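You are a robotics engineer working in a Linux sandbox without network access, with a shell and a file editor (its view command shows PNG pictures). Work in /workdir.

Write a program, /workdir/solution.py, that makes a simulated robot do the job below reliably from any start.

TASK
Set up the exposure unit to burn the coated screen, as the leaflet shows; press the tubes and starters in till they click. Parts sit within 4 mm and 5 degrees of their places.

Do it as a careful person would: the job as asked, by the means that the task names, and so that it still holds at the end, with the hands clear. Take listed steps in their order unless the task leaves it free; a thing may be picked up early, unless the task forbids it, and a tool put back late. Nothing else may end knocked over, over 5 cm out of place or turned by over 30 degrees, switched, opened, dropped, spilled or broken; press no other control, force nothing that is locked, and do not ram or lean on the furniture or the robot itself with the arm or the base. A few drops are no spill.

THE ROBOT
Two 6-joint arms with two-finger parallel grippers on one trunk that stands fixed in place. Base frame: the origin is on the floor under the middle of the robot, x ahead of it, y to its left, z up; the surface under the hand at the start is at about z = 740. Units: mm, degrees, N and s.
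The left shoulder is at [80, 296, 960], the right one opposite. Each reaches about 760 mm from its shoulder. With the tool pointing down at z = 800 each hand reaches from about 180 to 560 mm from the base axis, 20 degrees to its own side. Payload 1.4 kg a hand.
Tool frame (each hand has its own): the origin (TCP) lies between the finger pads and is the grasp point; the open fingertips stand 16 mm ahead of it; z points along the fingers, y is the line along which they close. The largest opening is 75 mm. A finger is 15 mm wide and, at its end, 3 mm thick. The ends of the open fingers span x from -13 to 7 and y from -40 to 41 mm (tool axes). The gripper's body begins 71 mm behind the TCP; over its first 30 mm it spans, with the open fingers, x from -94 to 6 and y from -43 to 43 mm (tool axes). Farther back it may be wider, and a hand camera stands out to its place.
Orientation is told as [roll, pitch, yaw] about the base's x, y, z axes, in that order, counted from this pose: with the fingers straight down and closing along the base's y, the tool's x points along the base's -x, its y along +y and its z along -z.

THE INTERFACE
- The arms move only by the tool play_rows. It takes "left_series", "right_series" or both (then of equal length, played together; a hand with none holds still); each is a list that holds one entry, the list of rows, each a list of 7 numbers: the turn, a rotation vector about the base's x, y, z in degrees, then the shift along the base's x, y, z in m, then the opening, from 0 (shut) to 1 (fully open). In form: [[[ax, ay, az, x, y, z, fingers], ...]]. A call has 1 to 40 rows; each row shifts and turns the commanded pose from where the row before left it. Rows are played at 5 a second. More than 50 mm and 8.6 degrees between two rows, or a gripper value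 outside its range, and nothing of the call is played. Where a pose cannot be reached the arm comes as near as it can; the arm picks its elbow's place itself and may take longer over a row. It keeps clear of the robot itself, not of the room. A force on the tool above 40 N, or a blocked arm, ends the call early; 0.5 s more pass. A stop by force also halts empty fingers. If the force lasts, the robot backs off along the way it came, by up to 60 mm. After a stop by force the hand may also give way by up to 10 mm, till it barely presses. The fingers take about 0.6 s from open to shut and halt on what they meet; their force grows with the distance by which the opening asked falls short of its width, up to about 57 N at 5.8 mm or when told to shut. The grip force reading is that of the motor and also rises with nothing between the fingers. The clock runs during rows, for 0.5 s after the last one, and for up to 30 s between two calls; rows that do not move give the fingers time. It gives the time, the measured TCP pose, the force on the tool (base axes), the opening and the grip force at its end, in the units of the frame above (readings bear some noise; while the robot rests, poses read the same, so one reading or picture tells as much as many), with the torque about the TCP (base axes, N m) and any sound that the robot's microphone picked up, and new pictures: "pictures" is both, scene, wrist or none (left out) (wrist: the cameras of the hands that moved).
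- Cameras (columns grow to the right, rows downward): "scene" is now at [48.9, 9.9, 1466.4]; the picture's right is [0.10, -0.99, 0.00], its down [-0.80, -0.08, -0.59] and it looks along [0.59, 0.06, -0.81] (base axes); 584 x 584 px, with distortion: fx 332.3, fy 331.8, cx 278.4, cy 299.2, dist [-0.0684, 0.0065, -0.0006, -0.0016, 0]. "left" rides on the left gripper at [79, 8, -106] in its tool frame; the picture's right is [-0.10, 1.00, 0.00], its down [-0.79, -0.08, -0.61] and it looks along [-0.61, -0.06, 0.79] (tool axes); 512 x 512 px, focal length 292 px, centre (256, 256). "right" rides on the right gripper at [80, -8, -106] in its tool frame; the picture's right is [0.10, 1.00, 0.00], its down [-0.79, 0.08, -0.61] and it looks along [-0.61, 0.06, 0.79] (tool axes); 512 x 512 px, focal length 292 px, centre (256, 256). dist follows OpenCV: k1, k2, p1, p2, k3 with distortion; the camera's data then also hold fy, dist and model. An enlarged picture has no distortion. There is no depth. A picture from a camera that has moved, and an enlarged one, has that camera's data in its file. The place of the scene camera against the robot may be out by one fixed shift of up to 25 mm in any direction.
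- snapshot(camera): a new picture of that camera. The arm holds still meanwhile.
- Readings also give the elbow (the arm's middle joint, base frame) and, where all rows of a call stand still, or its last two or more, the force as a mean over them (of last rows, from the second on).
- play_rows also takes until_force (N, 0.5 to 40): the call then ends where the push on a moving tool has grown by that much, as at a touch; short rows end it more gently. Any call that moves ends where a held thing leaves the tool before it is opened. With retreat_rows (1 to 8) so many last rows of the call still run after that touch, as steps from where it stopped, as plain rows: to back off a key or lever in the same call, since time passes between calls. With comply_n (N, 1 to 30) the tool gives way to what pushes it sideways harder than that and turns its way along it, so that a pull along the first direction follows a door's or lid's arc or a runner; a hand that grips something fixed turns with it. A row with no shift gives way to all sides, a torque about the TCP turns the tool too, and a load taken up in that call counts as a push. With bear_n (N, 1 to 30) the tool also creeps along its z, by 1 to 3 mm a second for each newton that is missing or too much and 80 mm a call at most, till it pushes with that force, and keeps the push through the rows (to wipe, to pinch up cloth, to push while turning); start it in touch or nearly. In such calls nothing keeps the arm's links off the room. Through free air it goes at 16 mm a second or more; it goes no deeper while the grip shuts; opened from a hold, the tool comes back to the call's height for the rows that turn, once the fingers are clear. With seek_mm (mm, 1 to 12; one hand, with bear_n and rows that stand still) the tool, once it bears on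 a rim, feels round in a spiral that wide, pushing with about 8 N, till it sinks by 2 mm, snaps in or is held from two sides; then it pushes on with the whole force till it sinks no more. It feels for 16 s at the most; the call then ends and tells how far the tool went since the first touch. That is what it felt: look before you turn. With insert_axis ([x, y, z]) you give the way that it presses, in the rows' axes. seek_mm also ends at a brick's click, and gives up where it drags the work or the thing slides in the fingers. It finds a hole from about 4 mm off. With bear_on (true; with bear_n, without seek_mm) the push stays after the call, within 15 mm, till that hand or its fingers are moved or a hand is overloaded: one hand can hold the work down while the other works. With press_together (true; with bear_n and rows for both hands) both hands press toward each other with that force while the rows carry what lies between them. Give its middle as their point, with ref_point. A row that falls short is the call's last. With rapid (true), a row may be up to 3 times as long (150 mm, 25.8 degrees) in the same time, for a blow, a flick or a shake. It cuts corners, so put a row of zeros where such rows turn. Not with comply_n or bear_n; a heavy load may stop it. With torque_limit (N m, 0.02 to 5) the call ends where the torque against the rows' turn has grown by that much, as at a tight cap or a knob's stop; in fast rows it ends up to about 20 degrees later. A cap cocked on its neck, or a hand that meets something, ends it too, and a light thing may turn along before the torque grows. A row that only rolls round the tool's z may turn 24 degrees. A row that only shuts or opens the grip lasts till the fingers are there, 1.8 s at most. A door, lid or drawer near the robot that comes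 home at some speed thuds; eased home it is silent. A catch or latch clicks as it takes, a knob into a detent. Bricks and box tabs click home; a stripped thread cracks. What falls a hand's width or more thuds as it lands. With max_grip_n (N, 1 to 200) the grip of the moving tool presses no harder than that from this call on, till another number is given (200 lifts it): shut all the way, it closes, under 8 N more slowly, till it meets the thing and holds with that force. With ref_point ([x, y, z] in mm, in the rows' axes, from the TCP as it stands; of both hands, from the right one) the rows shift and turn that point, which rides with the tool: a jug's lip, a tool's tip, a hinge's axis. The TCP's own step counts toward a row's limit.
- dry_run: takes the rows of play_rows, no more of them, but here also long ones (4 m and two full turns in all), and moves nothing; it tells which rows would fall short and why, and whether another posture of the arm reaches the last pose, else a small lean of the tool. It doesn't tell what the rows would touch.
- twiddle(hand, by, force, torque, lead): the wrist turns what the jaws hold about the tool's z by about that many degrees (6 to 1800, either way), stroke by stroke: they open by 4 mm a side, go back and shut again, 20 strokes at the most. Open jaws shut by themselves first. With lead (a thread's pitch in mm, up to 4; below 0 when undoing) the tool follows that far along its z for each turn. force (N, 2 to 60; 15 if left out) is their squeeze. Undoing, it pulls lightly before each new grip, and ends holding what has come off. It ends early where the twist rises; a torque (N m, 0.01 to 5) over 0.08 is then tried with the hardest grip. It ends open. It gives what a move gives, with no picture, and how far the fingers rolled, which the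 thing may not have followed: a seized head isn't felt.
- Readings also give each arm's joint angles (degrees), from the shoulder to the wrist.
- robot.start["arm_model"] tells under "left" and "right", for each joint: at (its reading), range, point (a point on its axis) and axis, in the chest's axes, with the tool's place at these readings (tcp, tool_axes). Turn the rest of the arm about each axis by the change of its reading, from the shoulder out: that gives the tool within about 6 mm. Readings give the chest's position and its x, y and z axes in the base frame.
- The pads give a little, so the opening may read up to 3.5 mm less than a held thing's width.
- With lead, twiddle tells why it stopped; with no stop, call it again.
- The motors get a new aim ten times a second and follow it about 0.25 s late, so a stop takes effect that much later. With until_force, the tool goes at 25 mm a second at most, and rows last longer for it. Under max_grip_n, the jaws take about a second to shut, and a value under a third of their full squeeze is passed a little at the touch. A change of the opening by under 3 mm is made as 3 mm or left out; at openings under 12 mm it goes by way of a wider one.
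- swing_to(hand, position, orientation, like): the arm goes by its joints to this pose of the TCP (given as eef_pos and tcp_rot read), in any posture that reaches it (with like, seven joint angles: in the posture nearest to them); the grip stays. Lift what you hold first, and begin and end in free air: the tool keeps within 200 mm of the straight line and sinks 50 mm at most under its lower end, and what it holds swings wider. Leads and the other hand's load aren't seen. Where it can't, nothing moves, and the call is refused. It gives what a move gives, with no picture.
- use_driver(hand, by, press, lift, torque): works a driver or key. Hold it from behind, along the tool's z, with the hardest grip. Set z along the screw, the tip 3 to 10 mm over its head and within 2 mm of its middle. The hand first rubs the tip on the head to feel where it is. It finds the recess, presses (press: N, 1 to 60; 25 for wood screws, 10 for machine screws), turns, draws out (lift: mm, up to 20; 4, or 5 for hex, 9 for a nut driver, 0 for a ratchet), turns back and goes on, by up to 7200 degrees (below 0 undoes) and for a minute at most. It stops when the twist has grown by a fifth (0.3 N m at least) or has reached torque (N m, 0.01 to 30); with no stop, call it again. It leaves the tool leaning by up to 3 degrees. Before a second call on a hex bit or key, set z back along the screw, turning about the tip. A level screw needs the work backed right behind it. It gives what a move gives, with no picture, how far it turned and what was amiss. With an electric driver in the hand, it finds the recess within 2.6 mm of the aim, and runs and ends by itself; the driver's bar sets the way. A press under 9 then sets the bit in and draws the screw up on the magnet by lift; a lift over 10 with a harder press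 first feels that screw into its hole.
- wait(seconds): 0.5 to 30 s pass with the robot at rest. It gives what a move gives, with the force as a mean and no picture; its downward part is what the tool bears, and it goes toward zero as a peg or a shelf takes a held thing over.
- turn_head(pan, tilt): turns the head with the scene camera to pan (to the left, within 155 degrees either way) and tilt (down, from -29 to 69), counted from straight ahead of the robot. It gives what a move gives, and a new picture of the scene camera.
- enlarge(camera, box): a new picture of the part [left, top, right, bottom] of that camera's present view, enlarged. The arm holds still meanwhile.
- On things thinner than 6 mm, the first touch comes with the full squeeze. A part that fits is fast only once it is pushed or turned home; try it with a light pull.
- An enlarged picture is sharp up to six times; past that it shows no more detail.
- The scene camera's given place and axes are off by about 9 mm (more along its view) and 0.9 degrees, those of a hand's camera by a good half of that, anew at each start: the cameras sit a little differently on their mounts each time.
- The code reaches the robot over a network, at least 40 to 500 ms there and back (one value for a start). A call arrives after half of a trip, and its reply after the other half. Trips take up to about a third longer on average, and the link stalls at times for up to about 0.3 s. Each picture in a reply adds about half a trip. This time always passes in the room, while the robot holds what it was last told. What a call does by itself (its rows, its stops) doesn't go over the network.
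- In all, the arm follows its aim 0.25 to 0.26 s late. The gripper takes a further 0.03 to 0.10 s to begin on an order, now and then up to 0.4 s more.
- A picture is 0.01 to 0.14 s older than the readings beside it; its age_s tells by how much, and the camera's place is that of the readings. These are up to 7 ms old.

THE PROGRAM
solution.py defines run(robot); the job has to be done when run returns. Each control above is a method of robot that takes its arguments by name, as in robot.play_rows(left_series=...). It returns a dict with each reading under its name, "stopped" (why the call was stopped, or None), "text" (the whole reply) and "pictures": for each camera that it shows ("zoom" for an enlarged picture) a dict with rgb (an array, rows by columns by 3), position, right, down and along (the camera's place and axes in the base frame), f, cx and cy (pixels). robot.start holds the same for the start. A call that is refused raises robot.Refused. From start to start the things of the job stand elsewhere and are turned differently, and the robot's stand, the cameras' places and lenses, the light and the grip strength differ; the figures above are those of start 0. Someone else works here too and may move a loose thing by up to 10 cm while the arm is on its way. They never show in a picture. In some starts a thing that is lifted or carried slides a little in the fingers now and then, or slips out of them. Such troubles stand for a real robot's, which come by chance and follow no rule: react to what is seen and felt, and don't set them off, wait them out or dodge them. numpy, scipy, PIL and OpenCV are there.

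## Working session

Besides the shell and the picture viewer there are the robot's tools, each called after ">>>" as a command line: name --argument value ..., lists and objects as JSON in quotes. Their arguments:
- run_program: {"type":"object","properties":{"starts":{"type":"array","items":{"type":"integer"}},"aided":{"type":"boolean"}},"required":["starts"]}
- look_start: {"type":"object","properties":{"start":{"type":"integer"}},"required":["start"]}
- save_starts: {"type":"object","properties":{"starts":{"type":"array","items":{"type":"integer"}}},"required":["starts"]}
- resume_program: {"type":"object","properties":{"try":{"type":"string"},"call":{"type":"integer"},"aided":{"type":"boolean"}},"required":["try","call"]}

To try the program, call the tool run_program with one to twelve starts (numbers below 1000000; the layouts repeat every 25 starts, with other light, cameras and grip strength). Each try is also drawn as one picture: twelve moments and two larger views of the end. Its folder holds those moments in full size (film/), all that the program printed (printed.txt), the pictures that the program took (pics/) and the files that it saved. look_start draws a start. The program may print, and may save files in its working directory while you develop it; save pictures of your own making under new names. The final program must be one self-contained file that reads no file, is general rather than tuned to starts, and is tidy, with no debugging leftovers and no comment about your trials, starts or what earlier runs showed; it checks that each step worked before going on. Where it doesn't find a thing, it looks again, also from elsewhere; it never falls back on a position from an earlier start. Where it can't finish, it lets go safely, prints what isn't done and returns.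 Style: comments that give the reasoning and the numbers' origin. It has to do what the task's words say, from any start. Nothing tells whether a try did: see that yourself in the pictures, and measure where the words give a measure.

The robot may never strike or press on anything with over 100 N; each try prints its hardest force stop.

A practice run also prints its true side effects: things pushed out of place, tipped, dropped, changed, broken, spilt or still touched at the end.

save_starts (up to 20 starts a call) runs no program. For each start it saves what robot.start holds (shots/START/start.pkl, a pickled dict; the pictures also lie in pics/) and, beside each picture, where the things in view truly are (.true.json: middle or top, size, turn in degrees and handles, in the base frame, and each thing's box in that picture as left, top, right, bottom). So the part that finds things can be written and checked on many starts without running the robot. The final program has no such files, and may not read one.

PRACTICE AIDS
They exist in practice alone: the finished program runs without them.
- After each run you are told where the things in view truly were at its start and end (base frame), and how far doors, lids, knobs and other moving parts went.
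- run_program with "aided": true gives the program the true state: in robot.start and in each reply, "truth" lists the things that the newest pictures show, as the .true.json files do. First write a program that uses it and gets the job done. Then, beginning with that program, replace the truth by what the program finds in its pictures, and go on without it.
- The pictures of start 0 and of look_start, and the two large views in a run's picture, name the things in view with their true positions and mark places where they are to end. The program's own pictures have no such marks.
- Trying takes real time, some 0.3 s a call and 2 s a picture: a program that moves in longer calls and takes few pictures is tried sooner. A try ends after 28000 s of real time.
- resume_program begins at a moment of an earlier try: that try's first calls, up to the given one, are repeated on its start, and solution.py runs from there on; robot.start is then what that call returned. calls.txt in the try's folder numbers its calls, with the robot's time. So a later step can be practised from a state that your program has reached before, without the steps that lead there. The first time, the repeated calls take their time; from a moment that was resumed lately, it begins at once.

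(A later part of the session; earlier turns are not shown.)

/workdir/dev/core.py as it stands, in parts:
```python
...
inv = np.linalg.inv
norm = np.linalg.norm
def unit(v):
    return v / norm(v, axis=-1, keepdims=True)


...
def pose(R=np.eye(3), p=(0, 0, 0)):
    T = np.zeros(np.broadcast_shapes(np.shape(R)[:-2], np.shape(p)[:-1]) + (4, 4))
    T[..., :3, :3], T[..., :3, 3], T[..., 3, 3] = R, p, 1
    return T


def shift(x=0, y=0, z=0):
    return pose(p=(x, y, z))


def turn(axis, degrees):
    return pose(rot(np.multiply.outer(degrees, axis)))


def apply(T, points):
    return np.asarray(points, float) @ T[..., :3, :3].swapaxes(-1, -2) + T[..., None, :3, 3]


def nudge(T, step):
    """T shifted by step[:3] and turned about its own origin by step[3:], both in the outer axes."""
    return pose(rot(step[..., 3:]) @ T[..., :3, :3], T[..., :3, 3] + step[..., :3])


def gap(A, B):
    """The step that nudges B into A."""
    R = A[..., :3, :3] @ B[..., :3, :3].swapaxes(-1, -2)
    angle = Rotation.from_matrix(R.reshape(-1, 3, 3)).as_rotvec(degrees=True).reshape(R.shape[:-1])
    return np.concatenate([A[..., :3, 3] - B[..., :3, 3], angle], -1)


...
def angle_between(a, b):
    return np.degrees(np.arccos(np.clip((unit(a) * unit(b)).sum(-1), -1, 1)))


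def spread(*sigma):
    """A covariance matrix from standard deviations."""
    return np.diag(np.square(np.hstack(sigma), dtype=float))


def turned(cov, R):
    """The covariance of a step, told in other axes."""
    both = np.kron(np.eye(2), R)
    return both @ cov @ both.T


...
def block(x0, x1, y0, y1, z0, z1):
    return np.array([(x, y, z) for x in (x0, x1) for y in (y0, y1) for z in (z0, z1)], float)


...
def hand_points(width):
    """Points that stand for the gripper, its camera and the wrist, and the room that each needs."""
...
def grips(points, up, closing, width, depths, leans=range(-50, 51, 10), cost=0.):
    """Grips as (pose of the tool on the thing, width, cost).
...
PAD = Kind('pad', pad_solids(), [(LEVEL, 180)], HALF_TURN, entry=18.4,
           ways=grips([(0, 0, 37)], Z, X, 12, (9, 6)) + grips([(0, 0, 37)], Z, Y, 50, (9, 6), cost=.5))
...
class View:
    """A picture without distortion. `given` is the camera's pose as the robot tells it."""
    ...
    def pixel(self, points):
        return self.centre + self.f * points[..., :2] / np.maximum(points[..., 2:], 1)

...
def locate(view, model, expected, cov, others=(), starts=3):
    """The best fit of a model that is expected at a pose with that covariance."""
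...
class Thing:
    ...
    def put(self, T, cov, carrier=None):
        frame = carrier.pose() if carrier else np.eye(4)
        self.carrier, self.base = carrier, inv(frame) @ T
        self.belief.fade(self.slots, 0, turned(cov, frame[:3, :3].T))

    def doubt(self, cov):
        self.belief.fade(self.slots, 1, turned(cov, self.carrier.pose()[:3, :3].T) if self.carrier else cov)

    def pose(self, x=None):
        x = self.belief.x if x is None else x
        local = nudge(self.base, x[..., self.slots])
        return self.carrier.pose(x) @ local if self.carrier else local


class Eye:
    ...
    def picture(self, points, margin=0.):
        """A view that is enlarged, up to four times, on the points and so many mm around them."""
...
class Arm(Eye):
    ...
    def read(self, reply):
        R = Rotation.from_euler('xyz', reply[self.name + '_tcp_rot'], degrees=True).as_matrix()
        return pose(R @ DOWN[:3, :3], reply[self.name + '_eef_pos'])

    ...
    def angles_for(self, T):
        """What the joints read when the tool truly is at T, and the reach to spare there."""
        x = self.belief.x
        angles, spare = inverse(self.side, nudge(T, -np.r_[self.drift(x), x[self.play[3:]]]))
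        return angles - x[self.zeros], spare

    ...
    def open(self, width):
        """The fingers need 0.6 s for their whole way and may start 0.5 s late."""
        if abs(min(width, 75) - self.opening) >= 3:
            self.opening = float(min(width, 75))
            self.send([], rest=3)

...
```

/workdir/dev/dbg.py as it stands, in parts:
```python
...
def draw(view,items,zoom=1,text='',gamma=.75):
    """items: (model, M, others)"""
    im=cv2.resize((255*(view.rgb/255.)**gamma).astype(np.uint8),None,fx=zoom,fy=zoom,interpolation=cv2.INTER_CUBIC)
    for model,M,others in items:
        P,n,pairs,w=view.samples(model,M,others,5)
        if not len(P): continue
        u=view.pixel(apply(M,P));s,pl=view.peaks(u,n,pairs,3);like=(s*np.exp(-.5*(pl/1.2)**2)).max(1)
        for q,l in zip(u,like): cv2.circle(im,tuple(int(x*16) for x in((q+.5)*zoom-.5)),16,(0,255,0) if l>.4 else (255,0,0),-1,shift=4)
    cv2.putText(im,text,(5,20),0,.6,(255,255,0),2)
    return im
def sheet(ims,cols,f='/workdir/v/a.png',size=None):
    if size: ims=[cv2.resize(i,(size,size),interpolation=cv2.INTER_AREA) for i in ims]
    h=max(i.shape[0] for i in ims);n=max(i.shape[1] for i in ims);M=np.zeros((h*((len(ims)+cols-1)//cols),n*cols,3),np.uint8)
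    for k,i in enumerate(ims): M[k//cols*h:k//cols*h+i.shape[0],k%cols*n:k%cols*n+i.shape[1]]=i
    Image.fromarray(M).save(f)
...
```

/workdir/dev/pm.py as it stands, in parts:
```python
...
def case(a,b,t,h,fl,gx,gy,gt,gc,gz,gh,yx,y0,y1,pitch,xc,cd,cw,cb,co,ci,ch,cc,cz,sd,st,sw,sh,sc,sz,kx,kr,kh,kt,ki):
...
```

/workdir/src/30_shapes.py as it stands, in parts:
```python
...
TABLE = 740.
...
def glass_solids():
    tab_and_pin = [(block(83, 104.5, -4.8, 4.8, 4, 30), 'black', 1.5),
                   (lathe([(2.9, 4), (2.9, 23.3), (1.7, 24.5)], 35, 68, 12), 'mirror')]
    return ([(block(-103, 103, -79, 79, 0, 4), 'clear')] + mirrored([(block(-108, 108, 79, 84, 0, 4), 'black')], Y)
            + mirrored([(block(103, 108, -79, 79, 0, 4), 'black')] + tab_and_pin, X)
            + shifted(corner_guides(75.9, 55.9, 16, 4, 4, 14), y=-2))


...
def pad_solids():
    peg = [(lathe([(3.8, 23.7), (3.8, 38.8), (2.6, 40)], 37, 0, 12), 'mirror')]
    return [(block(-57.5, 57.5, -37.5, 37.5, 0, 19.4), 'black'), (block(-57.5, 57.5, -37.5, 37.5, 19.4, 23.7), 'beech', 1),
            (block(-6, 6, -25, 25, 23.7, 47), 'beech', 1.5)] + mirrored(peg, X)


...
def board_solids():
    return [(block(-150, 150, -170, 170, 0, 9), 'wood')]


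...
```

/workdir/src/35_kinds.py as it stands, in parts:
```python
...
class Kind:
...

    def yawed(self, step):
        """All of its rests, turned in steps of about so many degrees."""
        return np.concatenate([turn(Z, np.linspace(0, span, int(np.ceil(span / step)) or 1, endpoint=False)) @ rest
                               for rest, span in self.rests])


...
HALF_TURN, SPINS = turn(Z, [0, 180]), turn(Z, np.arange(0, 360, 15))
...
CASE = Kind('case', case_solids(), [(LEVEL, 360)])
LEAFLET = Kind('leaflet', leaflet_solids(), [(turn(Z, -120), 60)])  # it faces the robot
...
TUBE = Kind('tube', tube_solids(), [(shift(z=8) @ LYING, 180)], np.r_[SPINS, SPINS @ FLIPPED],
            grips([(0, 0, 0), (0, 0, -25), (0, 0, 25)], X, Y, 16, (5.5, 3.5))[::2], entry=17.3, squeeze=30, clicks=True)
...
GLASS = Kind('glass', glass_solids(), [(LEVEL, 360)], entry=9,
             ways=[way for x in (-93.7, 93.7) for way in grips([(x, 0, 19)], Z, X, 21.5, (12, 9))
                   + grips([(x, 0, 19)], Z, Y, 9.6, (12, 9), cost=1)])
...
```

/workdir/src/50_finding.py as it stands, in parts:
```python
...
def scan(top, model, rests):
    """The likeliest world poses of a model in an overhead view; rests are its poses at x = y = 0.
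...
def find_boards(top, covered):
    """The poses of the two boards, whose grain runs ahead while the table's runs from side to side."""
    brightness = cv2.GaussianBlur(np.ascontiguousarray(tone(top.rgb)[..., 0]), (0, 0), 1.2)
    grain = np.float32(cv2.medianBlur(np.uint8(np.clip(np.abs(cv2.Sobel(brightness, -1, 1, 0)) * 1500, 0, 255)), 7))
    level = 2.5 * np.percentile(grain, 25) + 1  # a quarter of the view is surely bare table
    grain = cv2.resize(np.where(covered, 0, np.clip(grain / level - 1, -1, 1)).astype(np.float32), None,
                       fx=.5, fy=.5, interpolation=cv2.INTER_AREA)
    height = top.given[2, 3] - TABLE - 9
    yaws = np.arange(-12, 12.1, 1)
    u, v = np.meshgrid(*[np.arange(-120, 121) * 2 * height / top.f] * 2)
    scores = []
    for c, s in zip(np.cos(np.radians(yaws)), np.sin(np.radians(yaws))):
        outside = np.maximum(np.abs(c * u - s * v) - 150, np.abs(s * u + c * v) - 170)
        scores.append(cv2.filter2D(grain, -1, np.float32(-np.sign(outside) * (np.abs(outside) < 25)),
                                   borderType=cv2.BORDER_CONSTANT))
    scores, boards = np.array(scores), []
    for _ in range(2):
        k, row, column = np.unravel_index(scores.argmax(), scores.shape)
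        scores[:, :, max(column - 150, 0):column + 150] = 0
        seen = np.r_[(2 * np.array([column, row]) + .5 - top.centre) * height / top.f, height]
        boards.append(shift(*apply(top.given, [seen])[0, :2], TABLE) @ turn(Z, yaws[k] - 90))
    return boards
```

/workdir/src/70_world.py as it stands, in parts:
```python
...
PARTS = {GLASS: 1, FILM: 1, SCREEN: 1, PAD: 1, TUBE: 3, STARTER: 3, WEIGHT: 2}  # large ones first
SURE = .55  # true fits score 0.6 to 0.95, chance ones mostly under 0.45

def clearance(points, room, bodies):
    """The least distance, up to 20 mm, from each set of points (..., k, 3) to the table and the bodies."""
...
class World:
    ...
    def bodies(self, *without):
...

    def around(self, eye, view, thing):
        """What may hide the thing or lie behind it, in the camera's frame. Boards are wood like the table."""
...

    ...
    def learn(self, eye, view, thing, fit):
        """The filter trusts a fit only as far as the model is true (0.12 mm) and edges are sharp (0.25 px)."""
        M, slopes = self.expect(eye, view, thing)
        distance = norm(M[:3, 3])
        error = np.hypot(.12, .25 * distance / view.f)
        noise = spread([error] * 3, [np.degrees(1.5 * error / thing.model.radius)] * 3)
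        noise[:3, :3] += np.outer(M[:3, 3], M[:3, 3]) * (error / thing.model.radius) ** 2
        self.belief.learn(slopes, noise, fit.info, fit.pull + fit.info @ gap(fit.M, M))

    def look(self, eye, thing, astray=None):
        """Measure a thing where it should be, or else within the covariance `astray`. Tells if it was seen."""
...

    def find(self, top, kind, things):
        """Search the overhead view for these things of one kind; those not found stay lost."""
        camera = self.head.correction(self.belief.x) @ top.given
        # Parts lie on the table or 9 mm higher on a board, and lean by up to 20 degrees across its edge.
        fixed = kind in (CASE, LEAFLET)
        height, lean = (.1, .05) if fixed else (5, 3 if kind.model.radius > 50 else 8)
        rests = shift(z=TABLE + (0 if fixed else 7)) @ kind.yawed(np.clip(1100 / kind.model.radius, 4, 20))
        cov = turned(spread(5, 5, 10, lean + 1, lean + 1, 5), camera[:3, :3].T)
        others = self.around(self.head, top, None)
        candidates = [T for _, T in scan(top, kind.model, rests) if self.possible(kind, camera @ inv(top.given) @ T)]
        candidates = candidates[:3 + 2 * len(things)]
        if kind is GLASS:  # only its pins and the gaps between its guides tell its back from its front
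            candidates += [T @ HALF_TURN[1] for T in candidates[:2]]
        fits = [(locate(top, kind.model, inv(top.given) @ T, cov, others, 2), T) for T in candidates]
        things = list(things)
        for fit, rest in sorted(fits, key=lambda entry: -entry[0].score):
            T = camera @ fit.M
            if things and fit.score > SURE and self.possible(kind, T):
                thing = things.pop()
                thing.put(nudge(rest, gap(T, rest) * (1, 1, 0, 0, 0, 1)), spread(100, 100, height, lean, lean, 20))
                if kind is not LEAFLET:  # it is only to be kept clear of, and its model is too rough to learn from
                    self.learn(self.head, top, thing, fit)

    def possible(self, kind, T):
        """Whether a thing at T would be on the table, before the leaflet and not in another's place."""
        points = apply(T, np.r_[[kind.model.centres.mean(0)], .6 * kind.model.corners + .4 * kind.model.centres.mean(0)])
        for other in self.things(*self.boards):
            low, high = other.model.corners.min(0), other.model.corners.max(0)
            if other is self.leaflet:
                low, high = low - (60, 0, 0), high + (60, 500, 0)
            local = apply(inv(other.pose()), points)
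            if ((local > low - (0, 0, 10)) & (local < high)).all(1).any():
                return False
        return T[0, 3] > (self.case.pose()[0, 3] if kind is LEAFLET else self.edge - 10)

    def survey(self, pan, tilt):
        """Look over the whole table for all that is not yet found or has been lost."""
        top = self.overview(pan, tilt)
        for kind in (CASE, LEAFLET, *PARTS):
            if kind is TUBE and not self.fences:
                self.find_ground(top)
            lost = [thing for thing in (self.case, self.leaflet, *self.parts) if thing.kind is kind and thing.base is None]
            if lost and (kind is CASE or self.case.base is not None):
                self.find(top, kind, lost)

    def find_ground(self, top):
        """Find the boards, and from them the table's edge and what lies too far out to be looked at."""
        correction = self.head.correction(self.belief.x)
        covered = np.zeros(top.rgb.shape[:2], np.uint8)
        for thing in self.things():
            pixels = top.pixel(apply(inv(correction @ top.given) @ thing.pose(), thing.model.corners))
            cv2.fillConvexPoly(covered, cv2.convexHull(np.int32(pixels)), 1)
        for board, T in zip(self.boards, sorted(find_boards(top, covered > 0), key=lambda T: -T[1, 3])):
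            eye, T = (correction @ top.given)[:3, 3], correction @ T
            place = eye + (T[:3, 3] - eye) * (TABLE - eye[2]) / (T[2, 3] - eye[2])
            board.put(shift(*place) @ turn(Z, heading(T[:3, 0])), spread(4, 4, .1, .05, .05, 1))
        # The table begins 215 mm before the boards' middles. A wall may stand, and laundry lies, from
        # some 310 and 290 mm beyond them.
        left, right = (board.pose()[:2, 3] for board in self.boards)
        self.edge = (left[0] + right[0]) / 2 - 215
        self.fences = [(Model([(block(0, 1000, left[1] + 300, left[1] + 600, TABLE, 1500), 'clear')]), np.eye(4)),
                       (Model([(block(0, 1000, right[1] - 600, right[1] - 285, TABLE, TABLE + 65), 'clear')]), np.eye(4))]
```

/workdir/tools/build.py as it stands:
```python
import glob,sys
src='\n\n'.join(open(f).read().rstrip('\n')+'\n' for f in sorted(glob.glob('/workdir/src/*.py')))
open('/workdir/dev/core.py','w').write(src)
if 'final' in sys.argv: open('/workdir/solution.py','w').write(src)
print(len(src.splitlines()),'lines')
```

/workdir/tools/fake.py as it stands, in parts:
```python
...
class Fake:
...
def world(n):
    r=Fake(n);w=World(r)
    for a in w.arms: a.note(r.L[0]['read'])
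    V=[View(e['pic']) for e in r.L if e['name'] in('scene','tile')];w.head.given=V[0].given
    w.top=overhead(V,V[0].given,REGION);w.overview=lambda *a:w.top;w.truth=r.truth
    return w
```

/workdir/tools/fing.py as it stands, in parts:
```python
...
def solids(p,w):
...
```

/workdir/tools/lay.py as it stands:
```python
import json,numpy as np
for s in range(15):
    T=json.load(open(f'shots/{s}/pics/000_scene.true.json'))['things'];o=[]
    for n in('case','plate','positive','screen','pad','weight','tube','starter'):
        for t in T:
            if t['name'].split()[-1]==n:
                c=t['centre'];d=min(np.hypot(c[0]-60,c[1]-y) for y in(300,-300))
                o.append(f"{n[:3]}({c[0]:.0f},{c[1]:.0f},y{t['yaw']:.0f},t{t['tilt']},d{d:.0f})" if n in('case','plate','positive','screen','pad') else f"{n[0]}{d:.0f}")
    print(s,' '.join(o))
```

View /workdir/v/a.png

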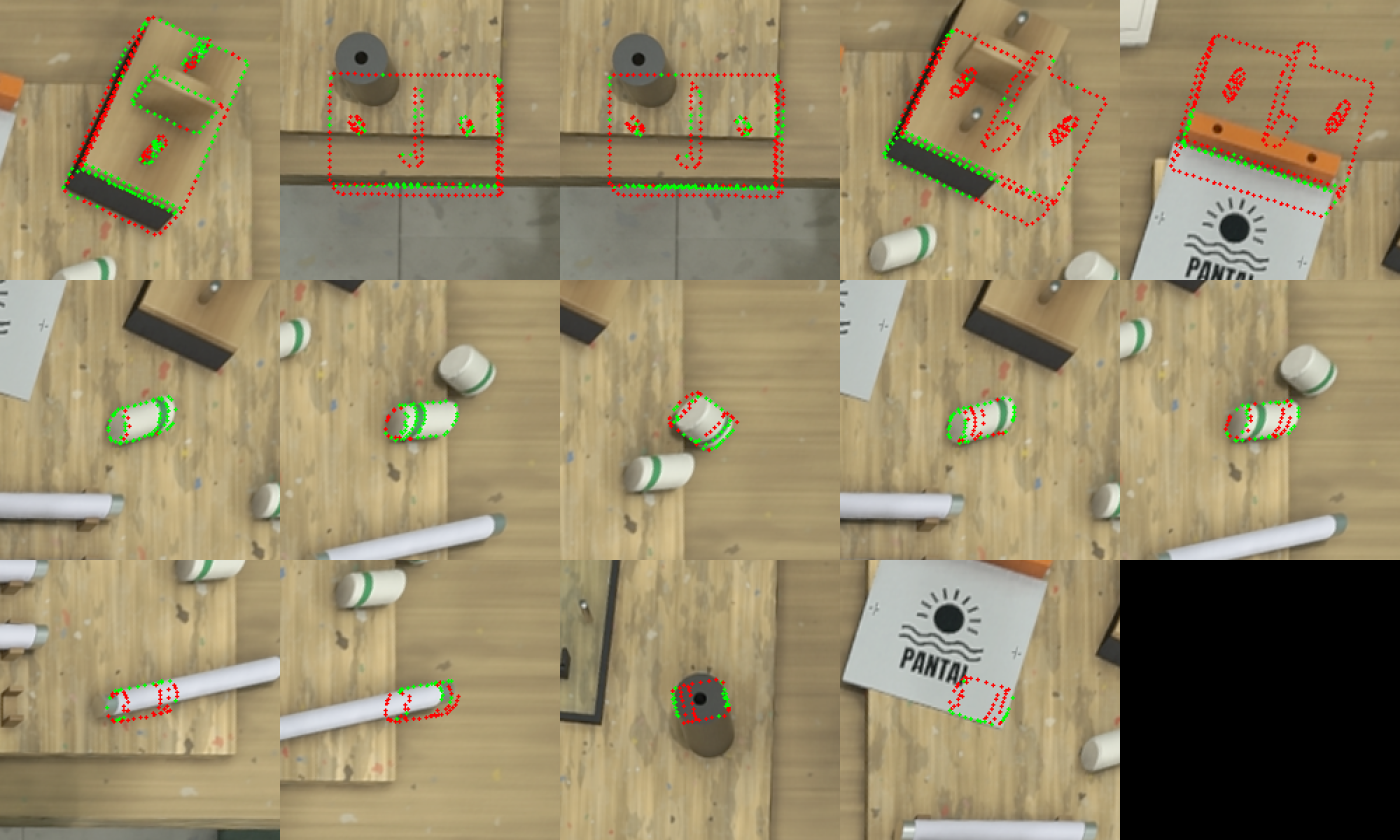

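```bash
cd /workdir && python - <<'E'
def sub(f,a,b):
    s=open(f).read();assert a in s,(f,a);open(f,'w').write(s.replace(a,b,1))
sub('src/35_kinds.py','''    def yawed(self, step):
        """All of its rests, turned in steps of about so many degrees."""
        return np.concatenate([turn(Z, np.linspace(0, span, int(np.ceil(span / step)) or 1, endpoint=False)) @ rest
                               for rest, span in self.rests])''','''    def yawed(self, step, leans=(0,)):
        """All of its rests, leaning by these angles and turned in steps of about so many degrees."""
        return np.concatenate([turn(Z, np.linspace(0, span, int(np.ceil(span / step)) or 1, endpoint=False))
                               @ turn(Y, lean) @ rest for rest, span in self.rests for lean in leans])''')
s=open('src/70_world.py').read()
i=s.index("    def find(self, top, kind, things):");j=s.index("    def possible(")
s=s[:i]+'''    def find(self, eye, top, kind, effort):
        """Search an overhead view for the lost things of one kind; those not found stay lost."""
        lost = [thing for thing in (self.case, self.leaflet, *self.parts) if thing.kind is kind and thing.base is None]
        if not lost:
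            return
        correction, fixed = eye.correction(self.belief.x), kind in (CASE, LEAFLET)
        # Parts lie on the table or 9 mm higher on a board, or lean across its edge, small ones by 25 degrees.
        lean = .05 if fixed else 550 / kind.model.radius
        rests = kind.yawed(np.clip(1100 / kind.model.radius, 4, 20), (0,) if effort == 1 else (-lean, 0, lean))
        candidates = [T for _, T in scan(top, kind.model, shift(z=TABLE + 7 * (not fixed)) @ rests)
                      if self.possible(kind, correction @ T)][:3 + 2 * len(lost)]
        if kind is GLASS:  # only its pins and the gaps between its guides tell its back from its front
            candidates += [T @ HALF_TURN[1] for T in candidates[:2]]
        cov = turned(effort * spread(5, 5, 10, lean / 3 + 1, lean / 3 + 1, 5), top.given[:3, :3].T)
        others = self.around(eye, top, None)
        fits = [(locate(top, kind.model, inv(top.given) @ T, cov, others, 2 * effort ** 2), T) for T in candidates]
        for fit, rest in sorted(fits, key=lambda entry: -entry[0].score):
            T = correction @ top.given @ fit.M
            if lost and fit.score > SURE and self.possible(kind, T):
                thing = lost.pop()
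                thing.put(nudge(rest, gap(T, rest) * (1, 1, 0, 0, 0, 1)),
                          spread(100, 100, .1 if fixed else 5, lean / 2, lean / 2, 20))
                if kind is not LEAFLET:  # it is only to be kept clear of, and its model is too rough to learn from
                    self.learn(eye, top, thing, fit)
                if not fixed:  # from afar, a small flaw of the model looks like a large change of distance
                    thing.doubt(spread(3, 3, 5, 2, 2, 1))

'''+s[j:]
i=s.index("        for kind in (CASE, LEAFLET, *PARTS):");j=s.index("    def find_ground(")
s=s[:i]+'''        for kind in (CASE, LEAFLET, *PARTS):
            if kind is TUBE and not self.fences:
                self.find_ground(top)
            for effort in (1, 2):
                self.find(self.head, top, kind, effort)
            if self.case.base is None:
                return
        self.look(self.head, self.boards[1])

'''+s[j:]
s=s.replace("spread(4, 4, .1, .05, .05, 1))","spread(6, 6, .1, .05, .05, 1))")
open('src/70_world.py','w').write(s)
sub('src/50_finding.py',"np.abs(s * u + c * v) - 170)","np.abs(s * u + c * v) - 171)")
sub('src/50_finding.py',"        outside = np.maximum(np.abs(c * u - s * v) - 150,","        # A board is 300 by 340 mm; with their blur and shadow its sides seem 11 mm farther out.\n        outside = np.maximum(np.abs(c * u - s * v) - 161,")
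sub('src/30_shapes.py',"[(block(-150, 150, -170, 170, 0, 9), 'wood')]","[(block(-150, 150, -170, 170, 0, 9), 'clear')]")
sub('tools/fake.py',"w.overview=lambda *a:w.top;","w.overview=lambda *a:w.top;w.head.picture=lambda *a:w.top;")
E
python tools/build.py && cd tools && (python find2.py 13 11 0 1 2 3 > /tmp/a.txt & python find2.py 7 5 4 8 12 14 > /tmp/b.txt; wait; cat /tmp/a.txt /tmp/b.txt)
```

```text
1085 lines
13 15s [-7.07 14.02] cas81(0,1,0) boa0(-15,-8,2) lam0(1,6,-1) gla77(6,3,0) fil89(5,1,1) scr67(5,-6,1) pad62(13,-4,1) tub85(11,-9) tub86(14,-11) tub90(11,-9) sta89(10,-2) sta90(9,-3) sta93(9,-2) wei70(6,7) wei85(2,-4) lea 0
7 19s [ -6.87 -22.08] cas77(0,0,-1) boa0(4,-1,-1) lam0(2,3,0) gla83(3,-1,-0) fil86(2,1,-1) scr88(5,9,-1) LOST pad tub78(6,-8) tub78(4,-4) tub80(6,-8) sta89(4,-1) sta81(4,-1) sta81(3,-2) wei88(3,-2) wei90(3,-2) lea 0Traceback (most recent call last):
  File "/workdir/tools/find2.py", line 18, in <module>
    cam=inv(w.head.correction(w.belief.x)@w.top.given);ims.append(draw(w.top,[(t.model,cam@t.pose(),[]) for t in w.things()]))
                                                                  ~~~~^^^^^^^^^^^^^^^^^^^^^^^^^^^^^^^^^^^^^^^^^^^^^^^^^^^^^^^
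  File "/workdir/dev/dbg.py", line 9, in draw
    P,n,pairs,w=view.samples(model,M,others,5)
                ~~~~~~~~~~~~^^^^^^^^^^^^^^^^^^
  File "/workdir/dev/core.py", line 461, in samples
    facing = np.einsum('ekj,ej->ek', model.normals, eye - model.edges[:, 0]) > 0
                                                          ~~~~~~~~~~~^^^^^^
IndexError: too many indices for array: array is 1-dimensional, but 2 were indexed
Traceback (most recent call last):
  File "/workdir/tools/find2.py", line 18, in <module>
    cam=inv(w.head.correction(w.belief.x)@w.top.given);ims.append(draw(w.top,[(t.model,cam@t.pose(),[]) for t in w.things()]))
                                                                  ~~~~^^^^^^^^^^^^^^^^^^^^^^^^^^^^^^^^^^^^^^^^^^^^^^^^^^^^^^^
  File "/workdir/dev/dbg.py", line 9, in draw
    P,n,pairs,w=view.samples(model,M,others,5)
                ~~~~~~~~~~~~^^^^^^^^^^^^^^^^^^
  File "/workdir/dev/core.py", line 461, in samples
    facing = np.einsum('ekj,ej->ek', model.normals, eye - model.edges[:, 0]) > 0
                                                          ~~~~~~~~~~~^^^^^^
IndexError: too many indices for array: array is 1-dimensional, but 2 were indexed
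```

```bash
cd /workdir/tools && sed -i 's/    for model,M,others in items:/    for model,M,others in items:\n        if not len(model.edges): continue/' ../dev/dbg.py && cat > g3.py <<'E'
from fake import *
r=Fake(7);ims=[]
for e in r.L:
    if e['name'] in('z_pad','hz_pad'):
        v=View(e['pic']);t=e['truth'];T=shift(*t['centre'])@turn(Z,t['yaw'])@shift(z=-23.5);M=inv(v.given)@T
        f=locate(v,PAD.model,M,spread([20]*3,[4]*3),(),8);print(f.score,(v.given@f.M)[:3,3]);ims.append(draw(v,[(PAD.model,f.M,[])],gamma=1))
w=world(7);top=w.top
T=shift(615,-496,749)@turn(Z,155);M=inv(top.given)@T
for c in (1,2,4):
  for st in (2,8):
    f=locate(top,PAD.model,M,c*spread(5,5,10,3.5,3.5,5),(),st);print(c,st,f.score,(top.given@f.M)[:3,3],angle_between((top.given@f.M)[:3,2],Z))
im=draw(top,[(PAD.model,f.M,[])],zoom=3,gamma=1);c=np.int32(3*top.pixel(f.M[:3,3]));ims.append(im[c[1]-300:c[1]+280,c[0]-280:c[0]+300].copy())
sheet(ims,3,size=500)
E
python g3.py
```

```text
0.71087799867549 [ 626.54 -506.39  734.5 ]
0.6539394762170644 [ 643.92 -479.12  742.84]
1 2 0.4754204814058036 [ 617.67 -498.14  745.69] 1.6821910064862275
1 8 0.4800457388322507 [ 617.65 -498.04  745.77] 1.6507790987073294
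2 2 0.4910519906760382 [ 620.82 -500.62  742.25] 1.3110261005695638
2 8 0.4811521068104709 [ 620.85 -500.86  742.  ] 1.3034787324669967
4 2 0.4927019327418547 [ 624.91 -504.43  737.18] 0.8491880741832877
4 8 0.4984764168091927 [ 625.03 -504.52  737.16] 0.727417414948786
```

View /workdir/v/a.png

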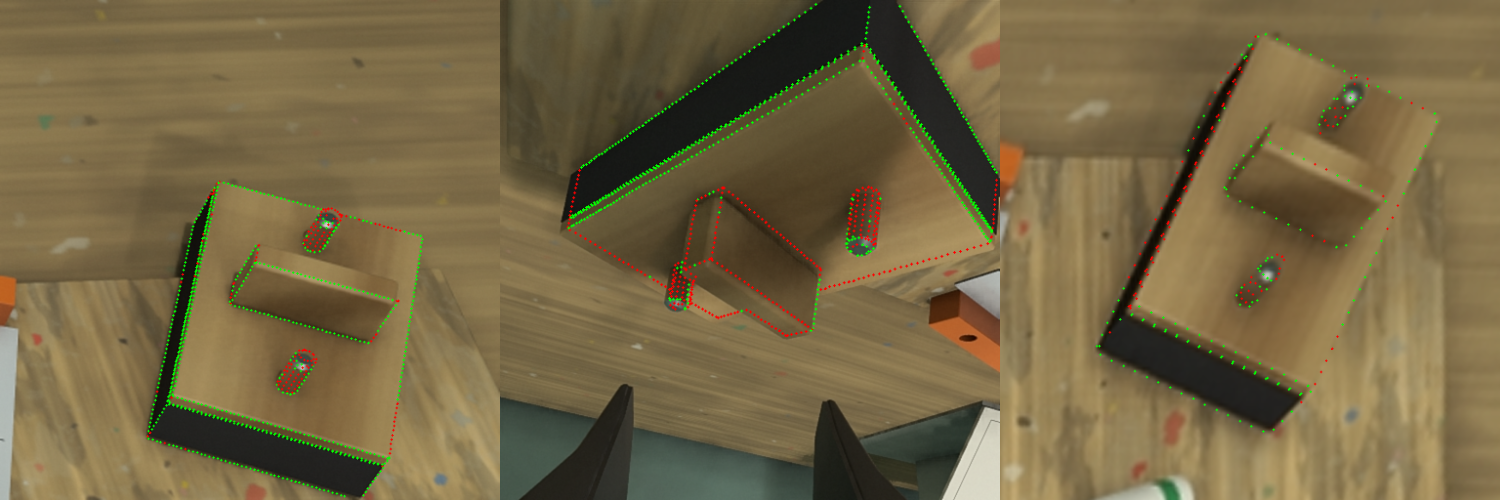

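```bash
cd /workdir && python - <<'E'
def sub(f,a,b):
    s=open(f).read();assert a in s,(f,a);open(f,'w').write(s.replace(a,b,1))
sub('src/30_shapes.py',"37, 0, 12)","37, 0, 16)")
sub('src/30_shapes.py',"35, 68, 12)","35, 68, 16)")
s=open('src/70_world.py').read()
i=s.index("        cov = turned(effort * spread(5, 5, 10");j=s.index("    def possible(")
s=s[:i]+'''        cov = effort * spread(5, 5, 10, lean / 3 + 1, lean / 3 + 1, 5)

        def fit_in(view, T):
            fit = locate(view, kind.model, inv(view.given) @ T, turned(cov, view.given[:3, :3].T),
                         self.around(eye, view, None), 2 * effort ** 2)
            return fit, eye.correction(self.belief.x) @ view.given @ fit.M

        for fit, T, rest in sorted(((*fit_in(top, T), T) for T in candidates), key=lambda entry: -entry[0].score):
            if not lost or fit.score < MAYBE or not self.possible(kind, T):
                continue
            view = top if kind is LEAFLET else eye.picture(apply(T, kind.model.corners), 12)
            fit, T = fit_in(view, top.given @ fit.M)
            if fit.score > SURE or kind is LEAFLET:
                thing = lost.pop()
                thing.put(nudge(rest, gap(T, rest) * (1, 1, 0, 0, 0, 1)),
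                          spread(100, 100, .1 if fixed else 5, lean / 2, lean / 2, 20))
                if kind is not LEAFLET:  # it is only to be kept clear of, and its model is too rough to learn from
                    self.learn(eye, view, thing, fit)
                if not fixed:  # from afar, a small flaw of the model looks like a large change of distance
                    thing.doubt(spread(3, 3, 5, 2, 2, 1))

'''+s[j:]
s=s.replace("SURE = .55  # true fits score 0.6 to 0.95, chance ones mostly under 0.45","MAYBE, SURE = .4, .55  # true fits score 0.6 to 0.95 in a sharp picture, chance ones mostly under 0.45")
open('src/70_world.py','w').write(s)
sub('tools/fake.py',"w.head.picture=lambda *a:w.top;","w.head.picture=lambda p,m:pick(r,w,p);")
open('tools/fake.py','a').write('''def pick(r,w,p):
    c=p.mean(0)
    if np.ptp(p,axis=0).max()>290: return w.top
    e=min((e for e in r.L if e['name'].startswith('z_')),key=lambda e:norm(e['truth']['centre']-c))
    return View(e['pic']) if norm(e['truth']['centre']-c)<50 else w.top
''')
E
python tools/build.py && cd tools && (python find2.py 13 11 0 1 2 3 > /tmp/a.txt & python find2.py 7 5 4 8 12 14 > /tmp/b.txt; wait; cat /tmp/a.txt /tmp/b.txt)
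```

```text
1092 lines
13 20s [-7.25 13.32] cas82(0,1,0) boa0(-14,-9,2) lam0(2,5,-1) gla76(6,3,0) fil89(4,2,1) scr90(6,-0,1) pad65(20,-12,1) tub88(14,-13) tub83(18,-17) tub86(11,-10) sta84(7,0) sta66(13,-7) sta90(7,1) wei75(4,4) wei66(3,-6) lea 0
11 19s [-2.69 -5.26] cas80(0,0,-0) boa0(-2,0,0) lam0(-5,4,0) gla88(1,2,-1) fil88(1,-0,-0) scr93(4,-1,-1) pad73(2,-0,-1) tub81(10,-15) tub79(3,-6) tub77(5,-12) sta81(4,1) sta82(3,1) sta79(5,2) wei89(3,-0) wei90(4,-1) lea 0
0 17s [ -6.34 -15.18] cas87(0,1,0) boa0(-3,-2,-0) lam0(-6,2,-1) gla87(0,1,-0) fil90(1,2,-1) scr89(2,-1,-0) pad62(8,-7,-0) tub81(2,-9) tub85(8,-15) tub85(2,-6) sta81(4,3) sta86(2,0) sta84(2,2) wei90(2,0) wei88(2,-0) lea 0
1 18s [-0.34 21.79] cas79(0,0,1) boa0(-5,1,-2) lam0(3,1,1) gla86(3,1,0) fil85(1,1,0) scr93(3,-1,-0) pad75(5,8,1) tub91(7,-7) tub87(5,-6) tub86(5,-7) sta79(6,8) sta84(4,-2) sta84(2,-0) wei88(2,0) wei92(2,-0) lea 0
2 18s [ -4.9  -16.37] cas84(0,0,-1) boa0(1,-0,-1) lam0(-3,4,-0) gla85(3,0,-0) fil89(1,-0,-1) scr89(4,-1,-0) pad73(2,-1,-0) tub82(1,-5) tub92(1,-5) tub82(1,-8) sta88(3,-1) sta87(4,-0) sta85(4,1) wei92(3,-1) wei93(3,-1) lea 0
3 18s [-14.39  -2.63] cas85(0,0,0) boa0(-2,-1,1) lam0(-2,2,-1) gla85(1,2,-0) fil88(2,1,0) scr90(1,-0,0) pad66(2,1,0) tub85(8,-7) tub79(12,-15) tub87(3,-4) sta80(4,7) sta81(3,0) sta80(3,1) wei88(1,-0) wei90(1,-0) lea 0
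7 19s [ -5.   -19.86] cas78(0,0,-1) boa0(5,-0,-1) lam0(-2,4,-0) gla86(2,1,-0) fil86(2,0,-1) scr93(4,-1,-1) pad71(10,9,-1) tub77(9,-12) tub85(7,-8) tub80(7,-10) sta78(5,3) sta82(3,0) sta80(3,2) wei88(3,0) wei87(3,-0) lea 0
5 19s [4.5 6.1] cas84(0,1,1) boa0(-10,-1,1) lam0(2,4,-0) gla89(8,1,1) fil89(5,-0,1) scr91(8,-1,1) pad68(9,2,1) tub80(14,-14) tub80(10,-11) tub82(24,-14) sta84(5,0) sta89(5,5) sta87(8,1) wei92(8,3) wei88(5,0) lea 0
4 19s [16.66  9.95] cas86(0,0,2) boa0(-10,-2,1) lam0(6,2,1) gla87(11,1,1) fil89(6,-0,1) scr92(11,-1,1) pad75(9,1,1) tub84(10,-9) tub84(8,-7) tub86(11,-6) sta85(9,-1) sta85(9,-0) sta81(7,2) wei87(7,2) wei93(8,0) lea 0
8 18s [ -6.53 -15.02] cas85(0,0,1) boa0(-7,714,-2) lam0(-2,4,-0) gla85(5,1,0) fil89(1,1,0) scr89(5,0,-0) pad77(2,1,0) tub85(5,-10) tub87(6,-8) tub83(11,-17) sta89(2,0) sta83(1,1) sta84(1,3) wei89(4,1) wei92(3,0) lea 0
12 19s [-5.08  8.1 ] cas82(0,1,-1) boa0(-1,-3,-0) lam0(-4,2,-0) gla83(4,1,-1) fil89(1,2,-1) scr89(4,0,-0) pad69(9,-7,-0) tub88(8,-12) tub80(10,-16) tub86(4,-5) sta81(6,4) sta80(3,1) sta73(2,-4) wei88(3,-0) wei90(4,-0) lea 0
14 17s [ 3.43 -1.93] cas80(0,0,0) boa0(-0,673,-0) lam0(2,5,-0) gla85(7,1,1) fil88(3,1,0) scr91(6,-1,1) pad74(5,2,0) tub78(9,-11) tub83(7,-7) tub85(8,-4) sta81(2,1) sta87(5,-0) sta84(4,5) wei84(4,0) wei91(4,-0) lea 0
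```

```bash
cd /workdir && cat runs/006_start0/solution.py | head -60; cat runs/006_start0/printed.txt | cut -c1-260 | head -50; grep -n "case" runs/007_start0/solution.py | head; python tools/lay.py 2>/dev/null | head -40
```

```text
import sys
sys.path.insert(0,'/workdir/dev')
from ex import *
def run(robot):
    x=X(robot)
    x.goj('left',pose(R0,(200,500,1000)))
    cam=robot.start['pictures']['scene']['position']
    P=np.array([400,-20,1050.])
    v=P+[0,-60,0]-cam;v/=np.linalg.norm(v)
    z=np.array([0,1,0.]);z-=v*(z@v);z/=np.linalg.norm(z)
    for g,roll in ((1,0),(1,90),(1,180),(1,270),(0,0),(0,90),(0,180),(0,270)):
        R=np.c_[v,np.cross(z,v),z]@rz(roll)
        T=pose(R,P);print(roll,ok('right',T),ik('right',T))
        if not ok('right',T): continue
        x.goj('right',T,g);x.go('right',T,g)
        p=x.snap('scene')
        x.zoom('scene',box(p,T[:3,3]+T[:3,:3]@[0,0,-70],125),f'{g}_{roll}')
        x.zoom('scene',box(p,T[:3,3]+T[:3,:3]@[-10,0,-25],55),f'{g}_{roll}n')
    x.save()
left err [-0.5  2.3  0.   0.2  0.5  0.3] [3.2, 2.2, 2.6] 75.0 None
0 True [  22.68   -0.72   38.19 -112.85   60.45   53.3 ]
right err [ 2.2  -2.2  -2.3  -0.09  0.37 -0.13] [-3.8, -0.4, -1.5] 75.0 None
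right err [ 1.4  -1.5  -2.2  -0.09  0.37 -0.03] [-0.9, -0.2, -0.7] 75.0 None
90 True [  18.03   11.24   25.41 -109.57   64.92  -33.93]
right err [-1.9   0.8   0.1   0.13 -0.06 -0.09] [-0.5, -0.2, 0.2] 75.0 None
right err [-1.9   0.8   0.2   0.13 -0.06 -0.09] [-1.6, 0.5, -0.6] 75.0 None
180 False [  17.24   16.71   34.38 -123.5    65.68 -123.37]
270 False [  21.86    5.62   47.88 -128.5    61.23  143.73]
0 True [  22.68   -0.72   38.19 -112.85   60.45   53.3 ]
right err [ 1.1   0.8  -1.6  -0.05  0.26  0.09] [2.3, -1.3, 2.2] 0.0 None
right err [ 1.3   0.6  -1.3   0.01  0.24  0.11] [1.2, 1.1, 1.2] 0.0 None
90 True [  18.03   11.24   25.41 -109.57   64.92  -33.93]
right err [-1.1   0.2  -1.1  -0.02 -0.16 -0.02] [0.1, -0.4, -0.4] 0.0 None
right err [-1.    0.1  -1.   -0.02 -0.26 -0.12] [-0.8, 0.2, 1.4] 0.0 None
180 False [  17.24   16.71   34.38 -123.5    65.68 -123.37]
270 False [  21.86    5.62   47.88 -128.5    61.23  143.73]
31:    c=np.array(tr['case'][0]['centre']);Rc=rz(tr['case'][0]['yaw'])
32:    views('left','case',c,140,270,5)
45:    # is the case loose?
0 cas(482,80,y-161,t0,d476) pla(542,378,y-81,t0,d488) pos(558,-153,y-71,t0,d519) scr(361,467,y-94,t0,d344) pad(647,-349,y-160,t7,d589) w322 w249 t281 t326 t268 s261 s368 s428
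1 cas(474,-16,y-16,t0,d502) pla(544,308,y-88,t0,d484) pos(579,-224,y173,t0,d525) scr(363,426,y178,t0,d328) pad(600,-438,y-148,t0,d557) w267 w334 t281 t328 t473 s372 s431 s340
2 cas(492,116,y150,t0,d470) pla(621,473,y155,t0,d587) pos(563,-170,y-90,t0,d520) scr(347,504,y102,t0,d352) pad(682,-324,y141,t6,d622) w359 w236 t309 t353 t448 s413 s352 s363
3 cas(573,-12,y97,t0,d588) pla(677,404,y-161,t0,d626) pos(627,-237,y27,t0,d570) scr(411,399,y108,t0,d365) pad(714,-438,y-96,t9,d668) w342 w496 t446 t365 t416 s467 s342 s439
4 cas(361,49,y-79,t0,d392) pla(568,454,y125,t0,d531) pos(505,-212,y-93,t0,d454) scr(315,484,y-120,t0,d314) pad(565,-372,y-5,t0,d510) w411 w276 t215 t287 t332 s338 s411 s383
5 cas(464,-52,y-175,t0,d474) pla(542,324,y-88,t0,d483) pos(544,-245,y-90,t0,d487) scr(366,362,y-88,t0,d312) pad(613,-445,y145,t0,d572) w211 w276 t267 t315 t403 s355 s324 s219
6 cas(491,-12,y-16,t0,d518) pla(584,362,y-140,t0,d528) pos(551,-278,y-89,t0,d491) scr(338,356,y-6,t0,d284) pad(619,-445,y-60,t0,d577) w349 w292 t296 t319 t482 s484 s284 s394
7 cas(566,-89,y-21,t0,d548) pla(642,299,y174,t0,d582) pos(634,-322,y-107,t0,d574) scr(415,361,y-53,t0,d360) pad(645,-485,y-25,t0,d614) w326 w484 t402 t369 t417 s482 s495 s532
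8 cas(416,87,y-123,t0,d415) pla(525,468,y167,t0,d494) pos(499,-160,y-90,t0,d461) scr(300,560,y43,t0,d354) pad(552,-286,y-3,t0,d492) w243 w244 t255 t274 t196 s395 s274 s366
9 cas(476,45,y52,t0,d488) pla(615,439,y-30,t0,d572) pos(551,-195,y-89,t0,d502) scr(361,528,y-150,t0,d378) pad(669,-385,y162,t6,d615) w353 w253 t285 t477 t378 s301 s365 s411
10 cas(428,101,y89,t0,d418) pla(616,517,y-19,t0,d597) pos(624,-70,y146,t0,d609) scr(403,498,y-87,t0,d396) pad(719,-307,y98,t7,d659) w394 w326 t344 t389 t435 s515 s505 s430
11 cas(627,-7,y-180,t0,d638) pla(652,316,y-90,t0,d592) pos(650,-243,y-96,t0,d593) scr(453,454,y-76,t0,d422) pad(651,-419,y-127,t0,d603) w428 w375 t380 t435 t475 s396 s360 s424
12 cas(583,64,y25,t0,d574) pla(729,437,y-104,t0,d683) pos(632,-171,y-159,t0,d586) scr(530,483,y95,t0,d504) pad(755,-372,y-43,t7,d699) w443 w356 t378 t421 t482 s570 s355 s456
13 cas(457,68,y8,t0,d460) pla(660,414,y76,t0,d611) pos(568,-237,y-85,t0,d512) scr(409,502,y-105,t0,d403) pad(692,-381,y-13,t7,d637) w392 w341 t313 t360 t408 s427 s318 s474
14 cas(532,58,y-141,t0,d530) pla(639,433,y73,t0,d594) pos(610,-200,y-99,t0,d559) scr(421,506,y162,t0,d416) pad(676,-381,y83,t0,d621) w390 w295 t330 t459 t419 s320 s461 s331
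```

```bash
cd /workdir && python - <<'E'
def sub(f,a,b):
    s=open(f).read();assert a in s,(f,a);open(f,'w').write(s.replace(a,b,1))
sub('src/70_world.py','''        """The filter trusts a fit only as far as the model is true (0.12 mm) and edges are sharp (0.25 px)."""''','''        """The filter trusts a fit only as far as the model is true (0.15 mm) and edges are sharp (half a pixel)."""''')
sub('src/70_world.py',"np.hypot(.12, .25 * distance / view.f)","np.hypot(.15, .5 * distance / view.f)")
E
cat > src/80_planning.py <<'E'
# ------------------------------------------------------------------------------------------------
# Planning: which arm takes a thing by which grip, where it is put down on the way to be gripped
# anew, and how high the hand travels.
# ------------------------------------------------------------------------------------------------

HOVER = 50  # mm between a grip or a seat and the place from which the hand looks and closes in
REGRIP = 4  # the cost of putting a thing down on the way; a plain, easy move costs about 2


def backed(T, distance):
    """The tool drawn back between its own axis and the vertical, in the plane of its pads."""
    x, z = T[..., :3, 0], T[..., :3, 2]
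    return pose(p=distance * unit(unit(x * x[..., 2:] + z * z[..., 2:]) - z)) @ T


def strain(arm, T):
    """The cost of poses near a joint's stop or the arm's full stretch; infinite beyond them."""
    angles, spare = arm.angles_for(T)
    margin = np.minimum(angles - LOWEST, HIGHEST - angles).min(-1)
    return np.where((margin > 2) & (spare > 4), 2 * np.exp(-margin.clip(0) / 6) + 4 * np.exp(-spare.clip(0) / 12), np.inf)


def grip_costs(arms, kind, P, bodies, ground=TABLE):
    """The cost [arm, grip] of holding a thing at P, and which of its like turns gives that cost.

    Without bodies only level ground is minded, which is much quicker.
    """
    tools = P @ kind.alike @ kind.grips[:, None]
    lean = angle_between(tools[..., :3, 2], -Z)
    g, s = np.nonzero(lean < 62)
    T = tools[g, s]
    cost = np.array([strain(arm, T) for arm in arms]) + (lean[g, s] / 40) ** 2
    for width in np.unique(kind.widths):
        i = np.flatnonzero(np.isfinite(cost).any(0) & (kind.widths[g] == width))
        points, room = hand_points(width + 9)
        free = (T[i, 2, :3] @ points.T + T[i, 2, 3:] - room).min(1) - ground
        if bodies is not None:
            clear = free > 0
            free[clear] = clearance(apply(T[i[clear]], points), room, bodies + [(kind.model, P)])
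        cost[:, i] += np.where(free > .5, 4 * np.exp(-free.clip(0, 4.5) / 2), np.inf)
    for arm, row in zip(arms, cost):
        i = np.isfinite(row)
        row[i] += .3 * (strain(arm, backed(T[i], HOVER)) + strain(arm, shift(z=HOVER) @ T[i]))
    table = np.full((len(arms), *lean.shape), np.inf)
    table[:, g, s] = cost
    return table.min(2), table.argmin(2)


class Ground:
    """A map, at 2 mm a cell, of how far each place on the table is from what lies there."""

    def __init__(self, world, thing):
        def distance(things):
            free = np.ones((500, 750), np.uint8)
            for corners in things:
                cv2.fillConvexPoly(free, cv2.convexHull(np.stack(self.cell(corners)[::-1], -1)), 0)
            return 2 * (cv2.distanceTransform(free, cv2.DIST_L2, 5) - cv2.distanceTransform(1 - free, cv2.DIST_L2, 5))

        self.boards = distance(apply(board.pose(), board.model.corners) for board in world.boards)
        cradles = [apply(board.pose(), points) for board in world.boards for *_, points in board.model.solids[1:]]
        self.free = distance([apply(T, model.corners) for model, T in world.bodies(thing, *world.boards)]
                             + cradles + [block(0, world.edge + 5, -750, 750, 0, 0)])

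    @staticmethod
    def cell(points):
        return np.int32(np.clip(points[..., 0] / 2, 0, 499)), np.int32(np.clip(points[..., 1] / 2 + 375, 0, 749))

    def spots(self, kind):
        """Poses in which the thing would lie level and clear of others: well on a board, or off both."""
        grid = np.stack(np.meshgrid(np.arange(240, 640, 25), np.arange(-600, 601, 25), [TABLE]), -1).reshape(-1, 3)
        grid[:, 2] += 9 * (self.boards[self.cell(grid)] < 0)
        poses = (pose(p=grid)[:, None] @ kind.yawed(30)).reshape(-1, 4, 4)
        points = apply(poses, kind.filling)
        edge = np.where(poses[:, 2, 3] - poses[:len(poses) // len(grid), 2, 3].min() < 0, 0, 0)
        return poses
E
echo
```

```text
(no output)
```

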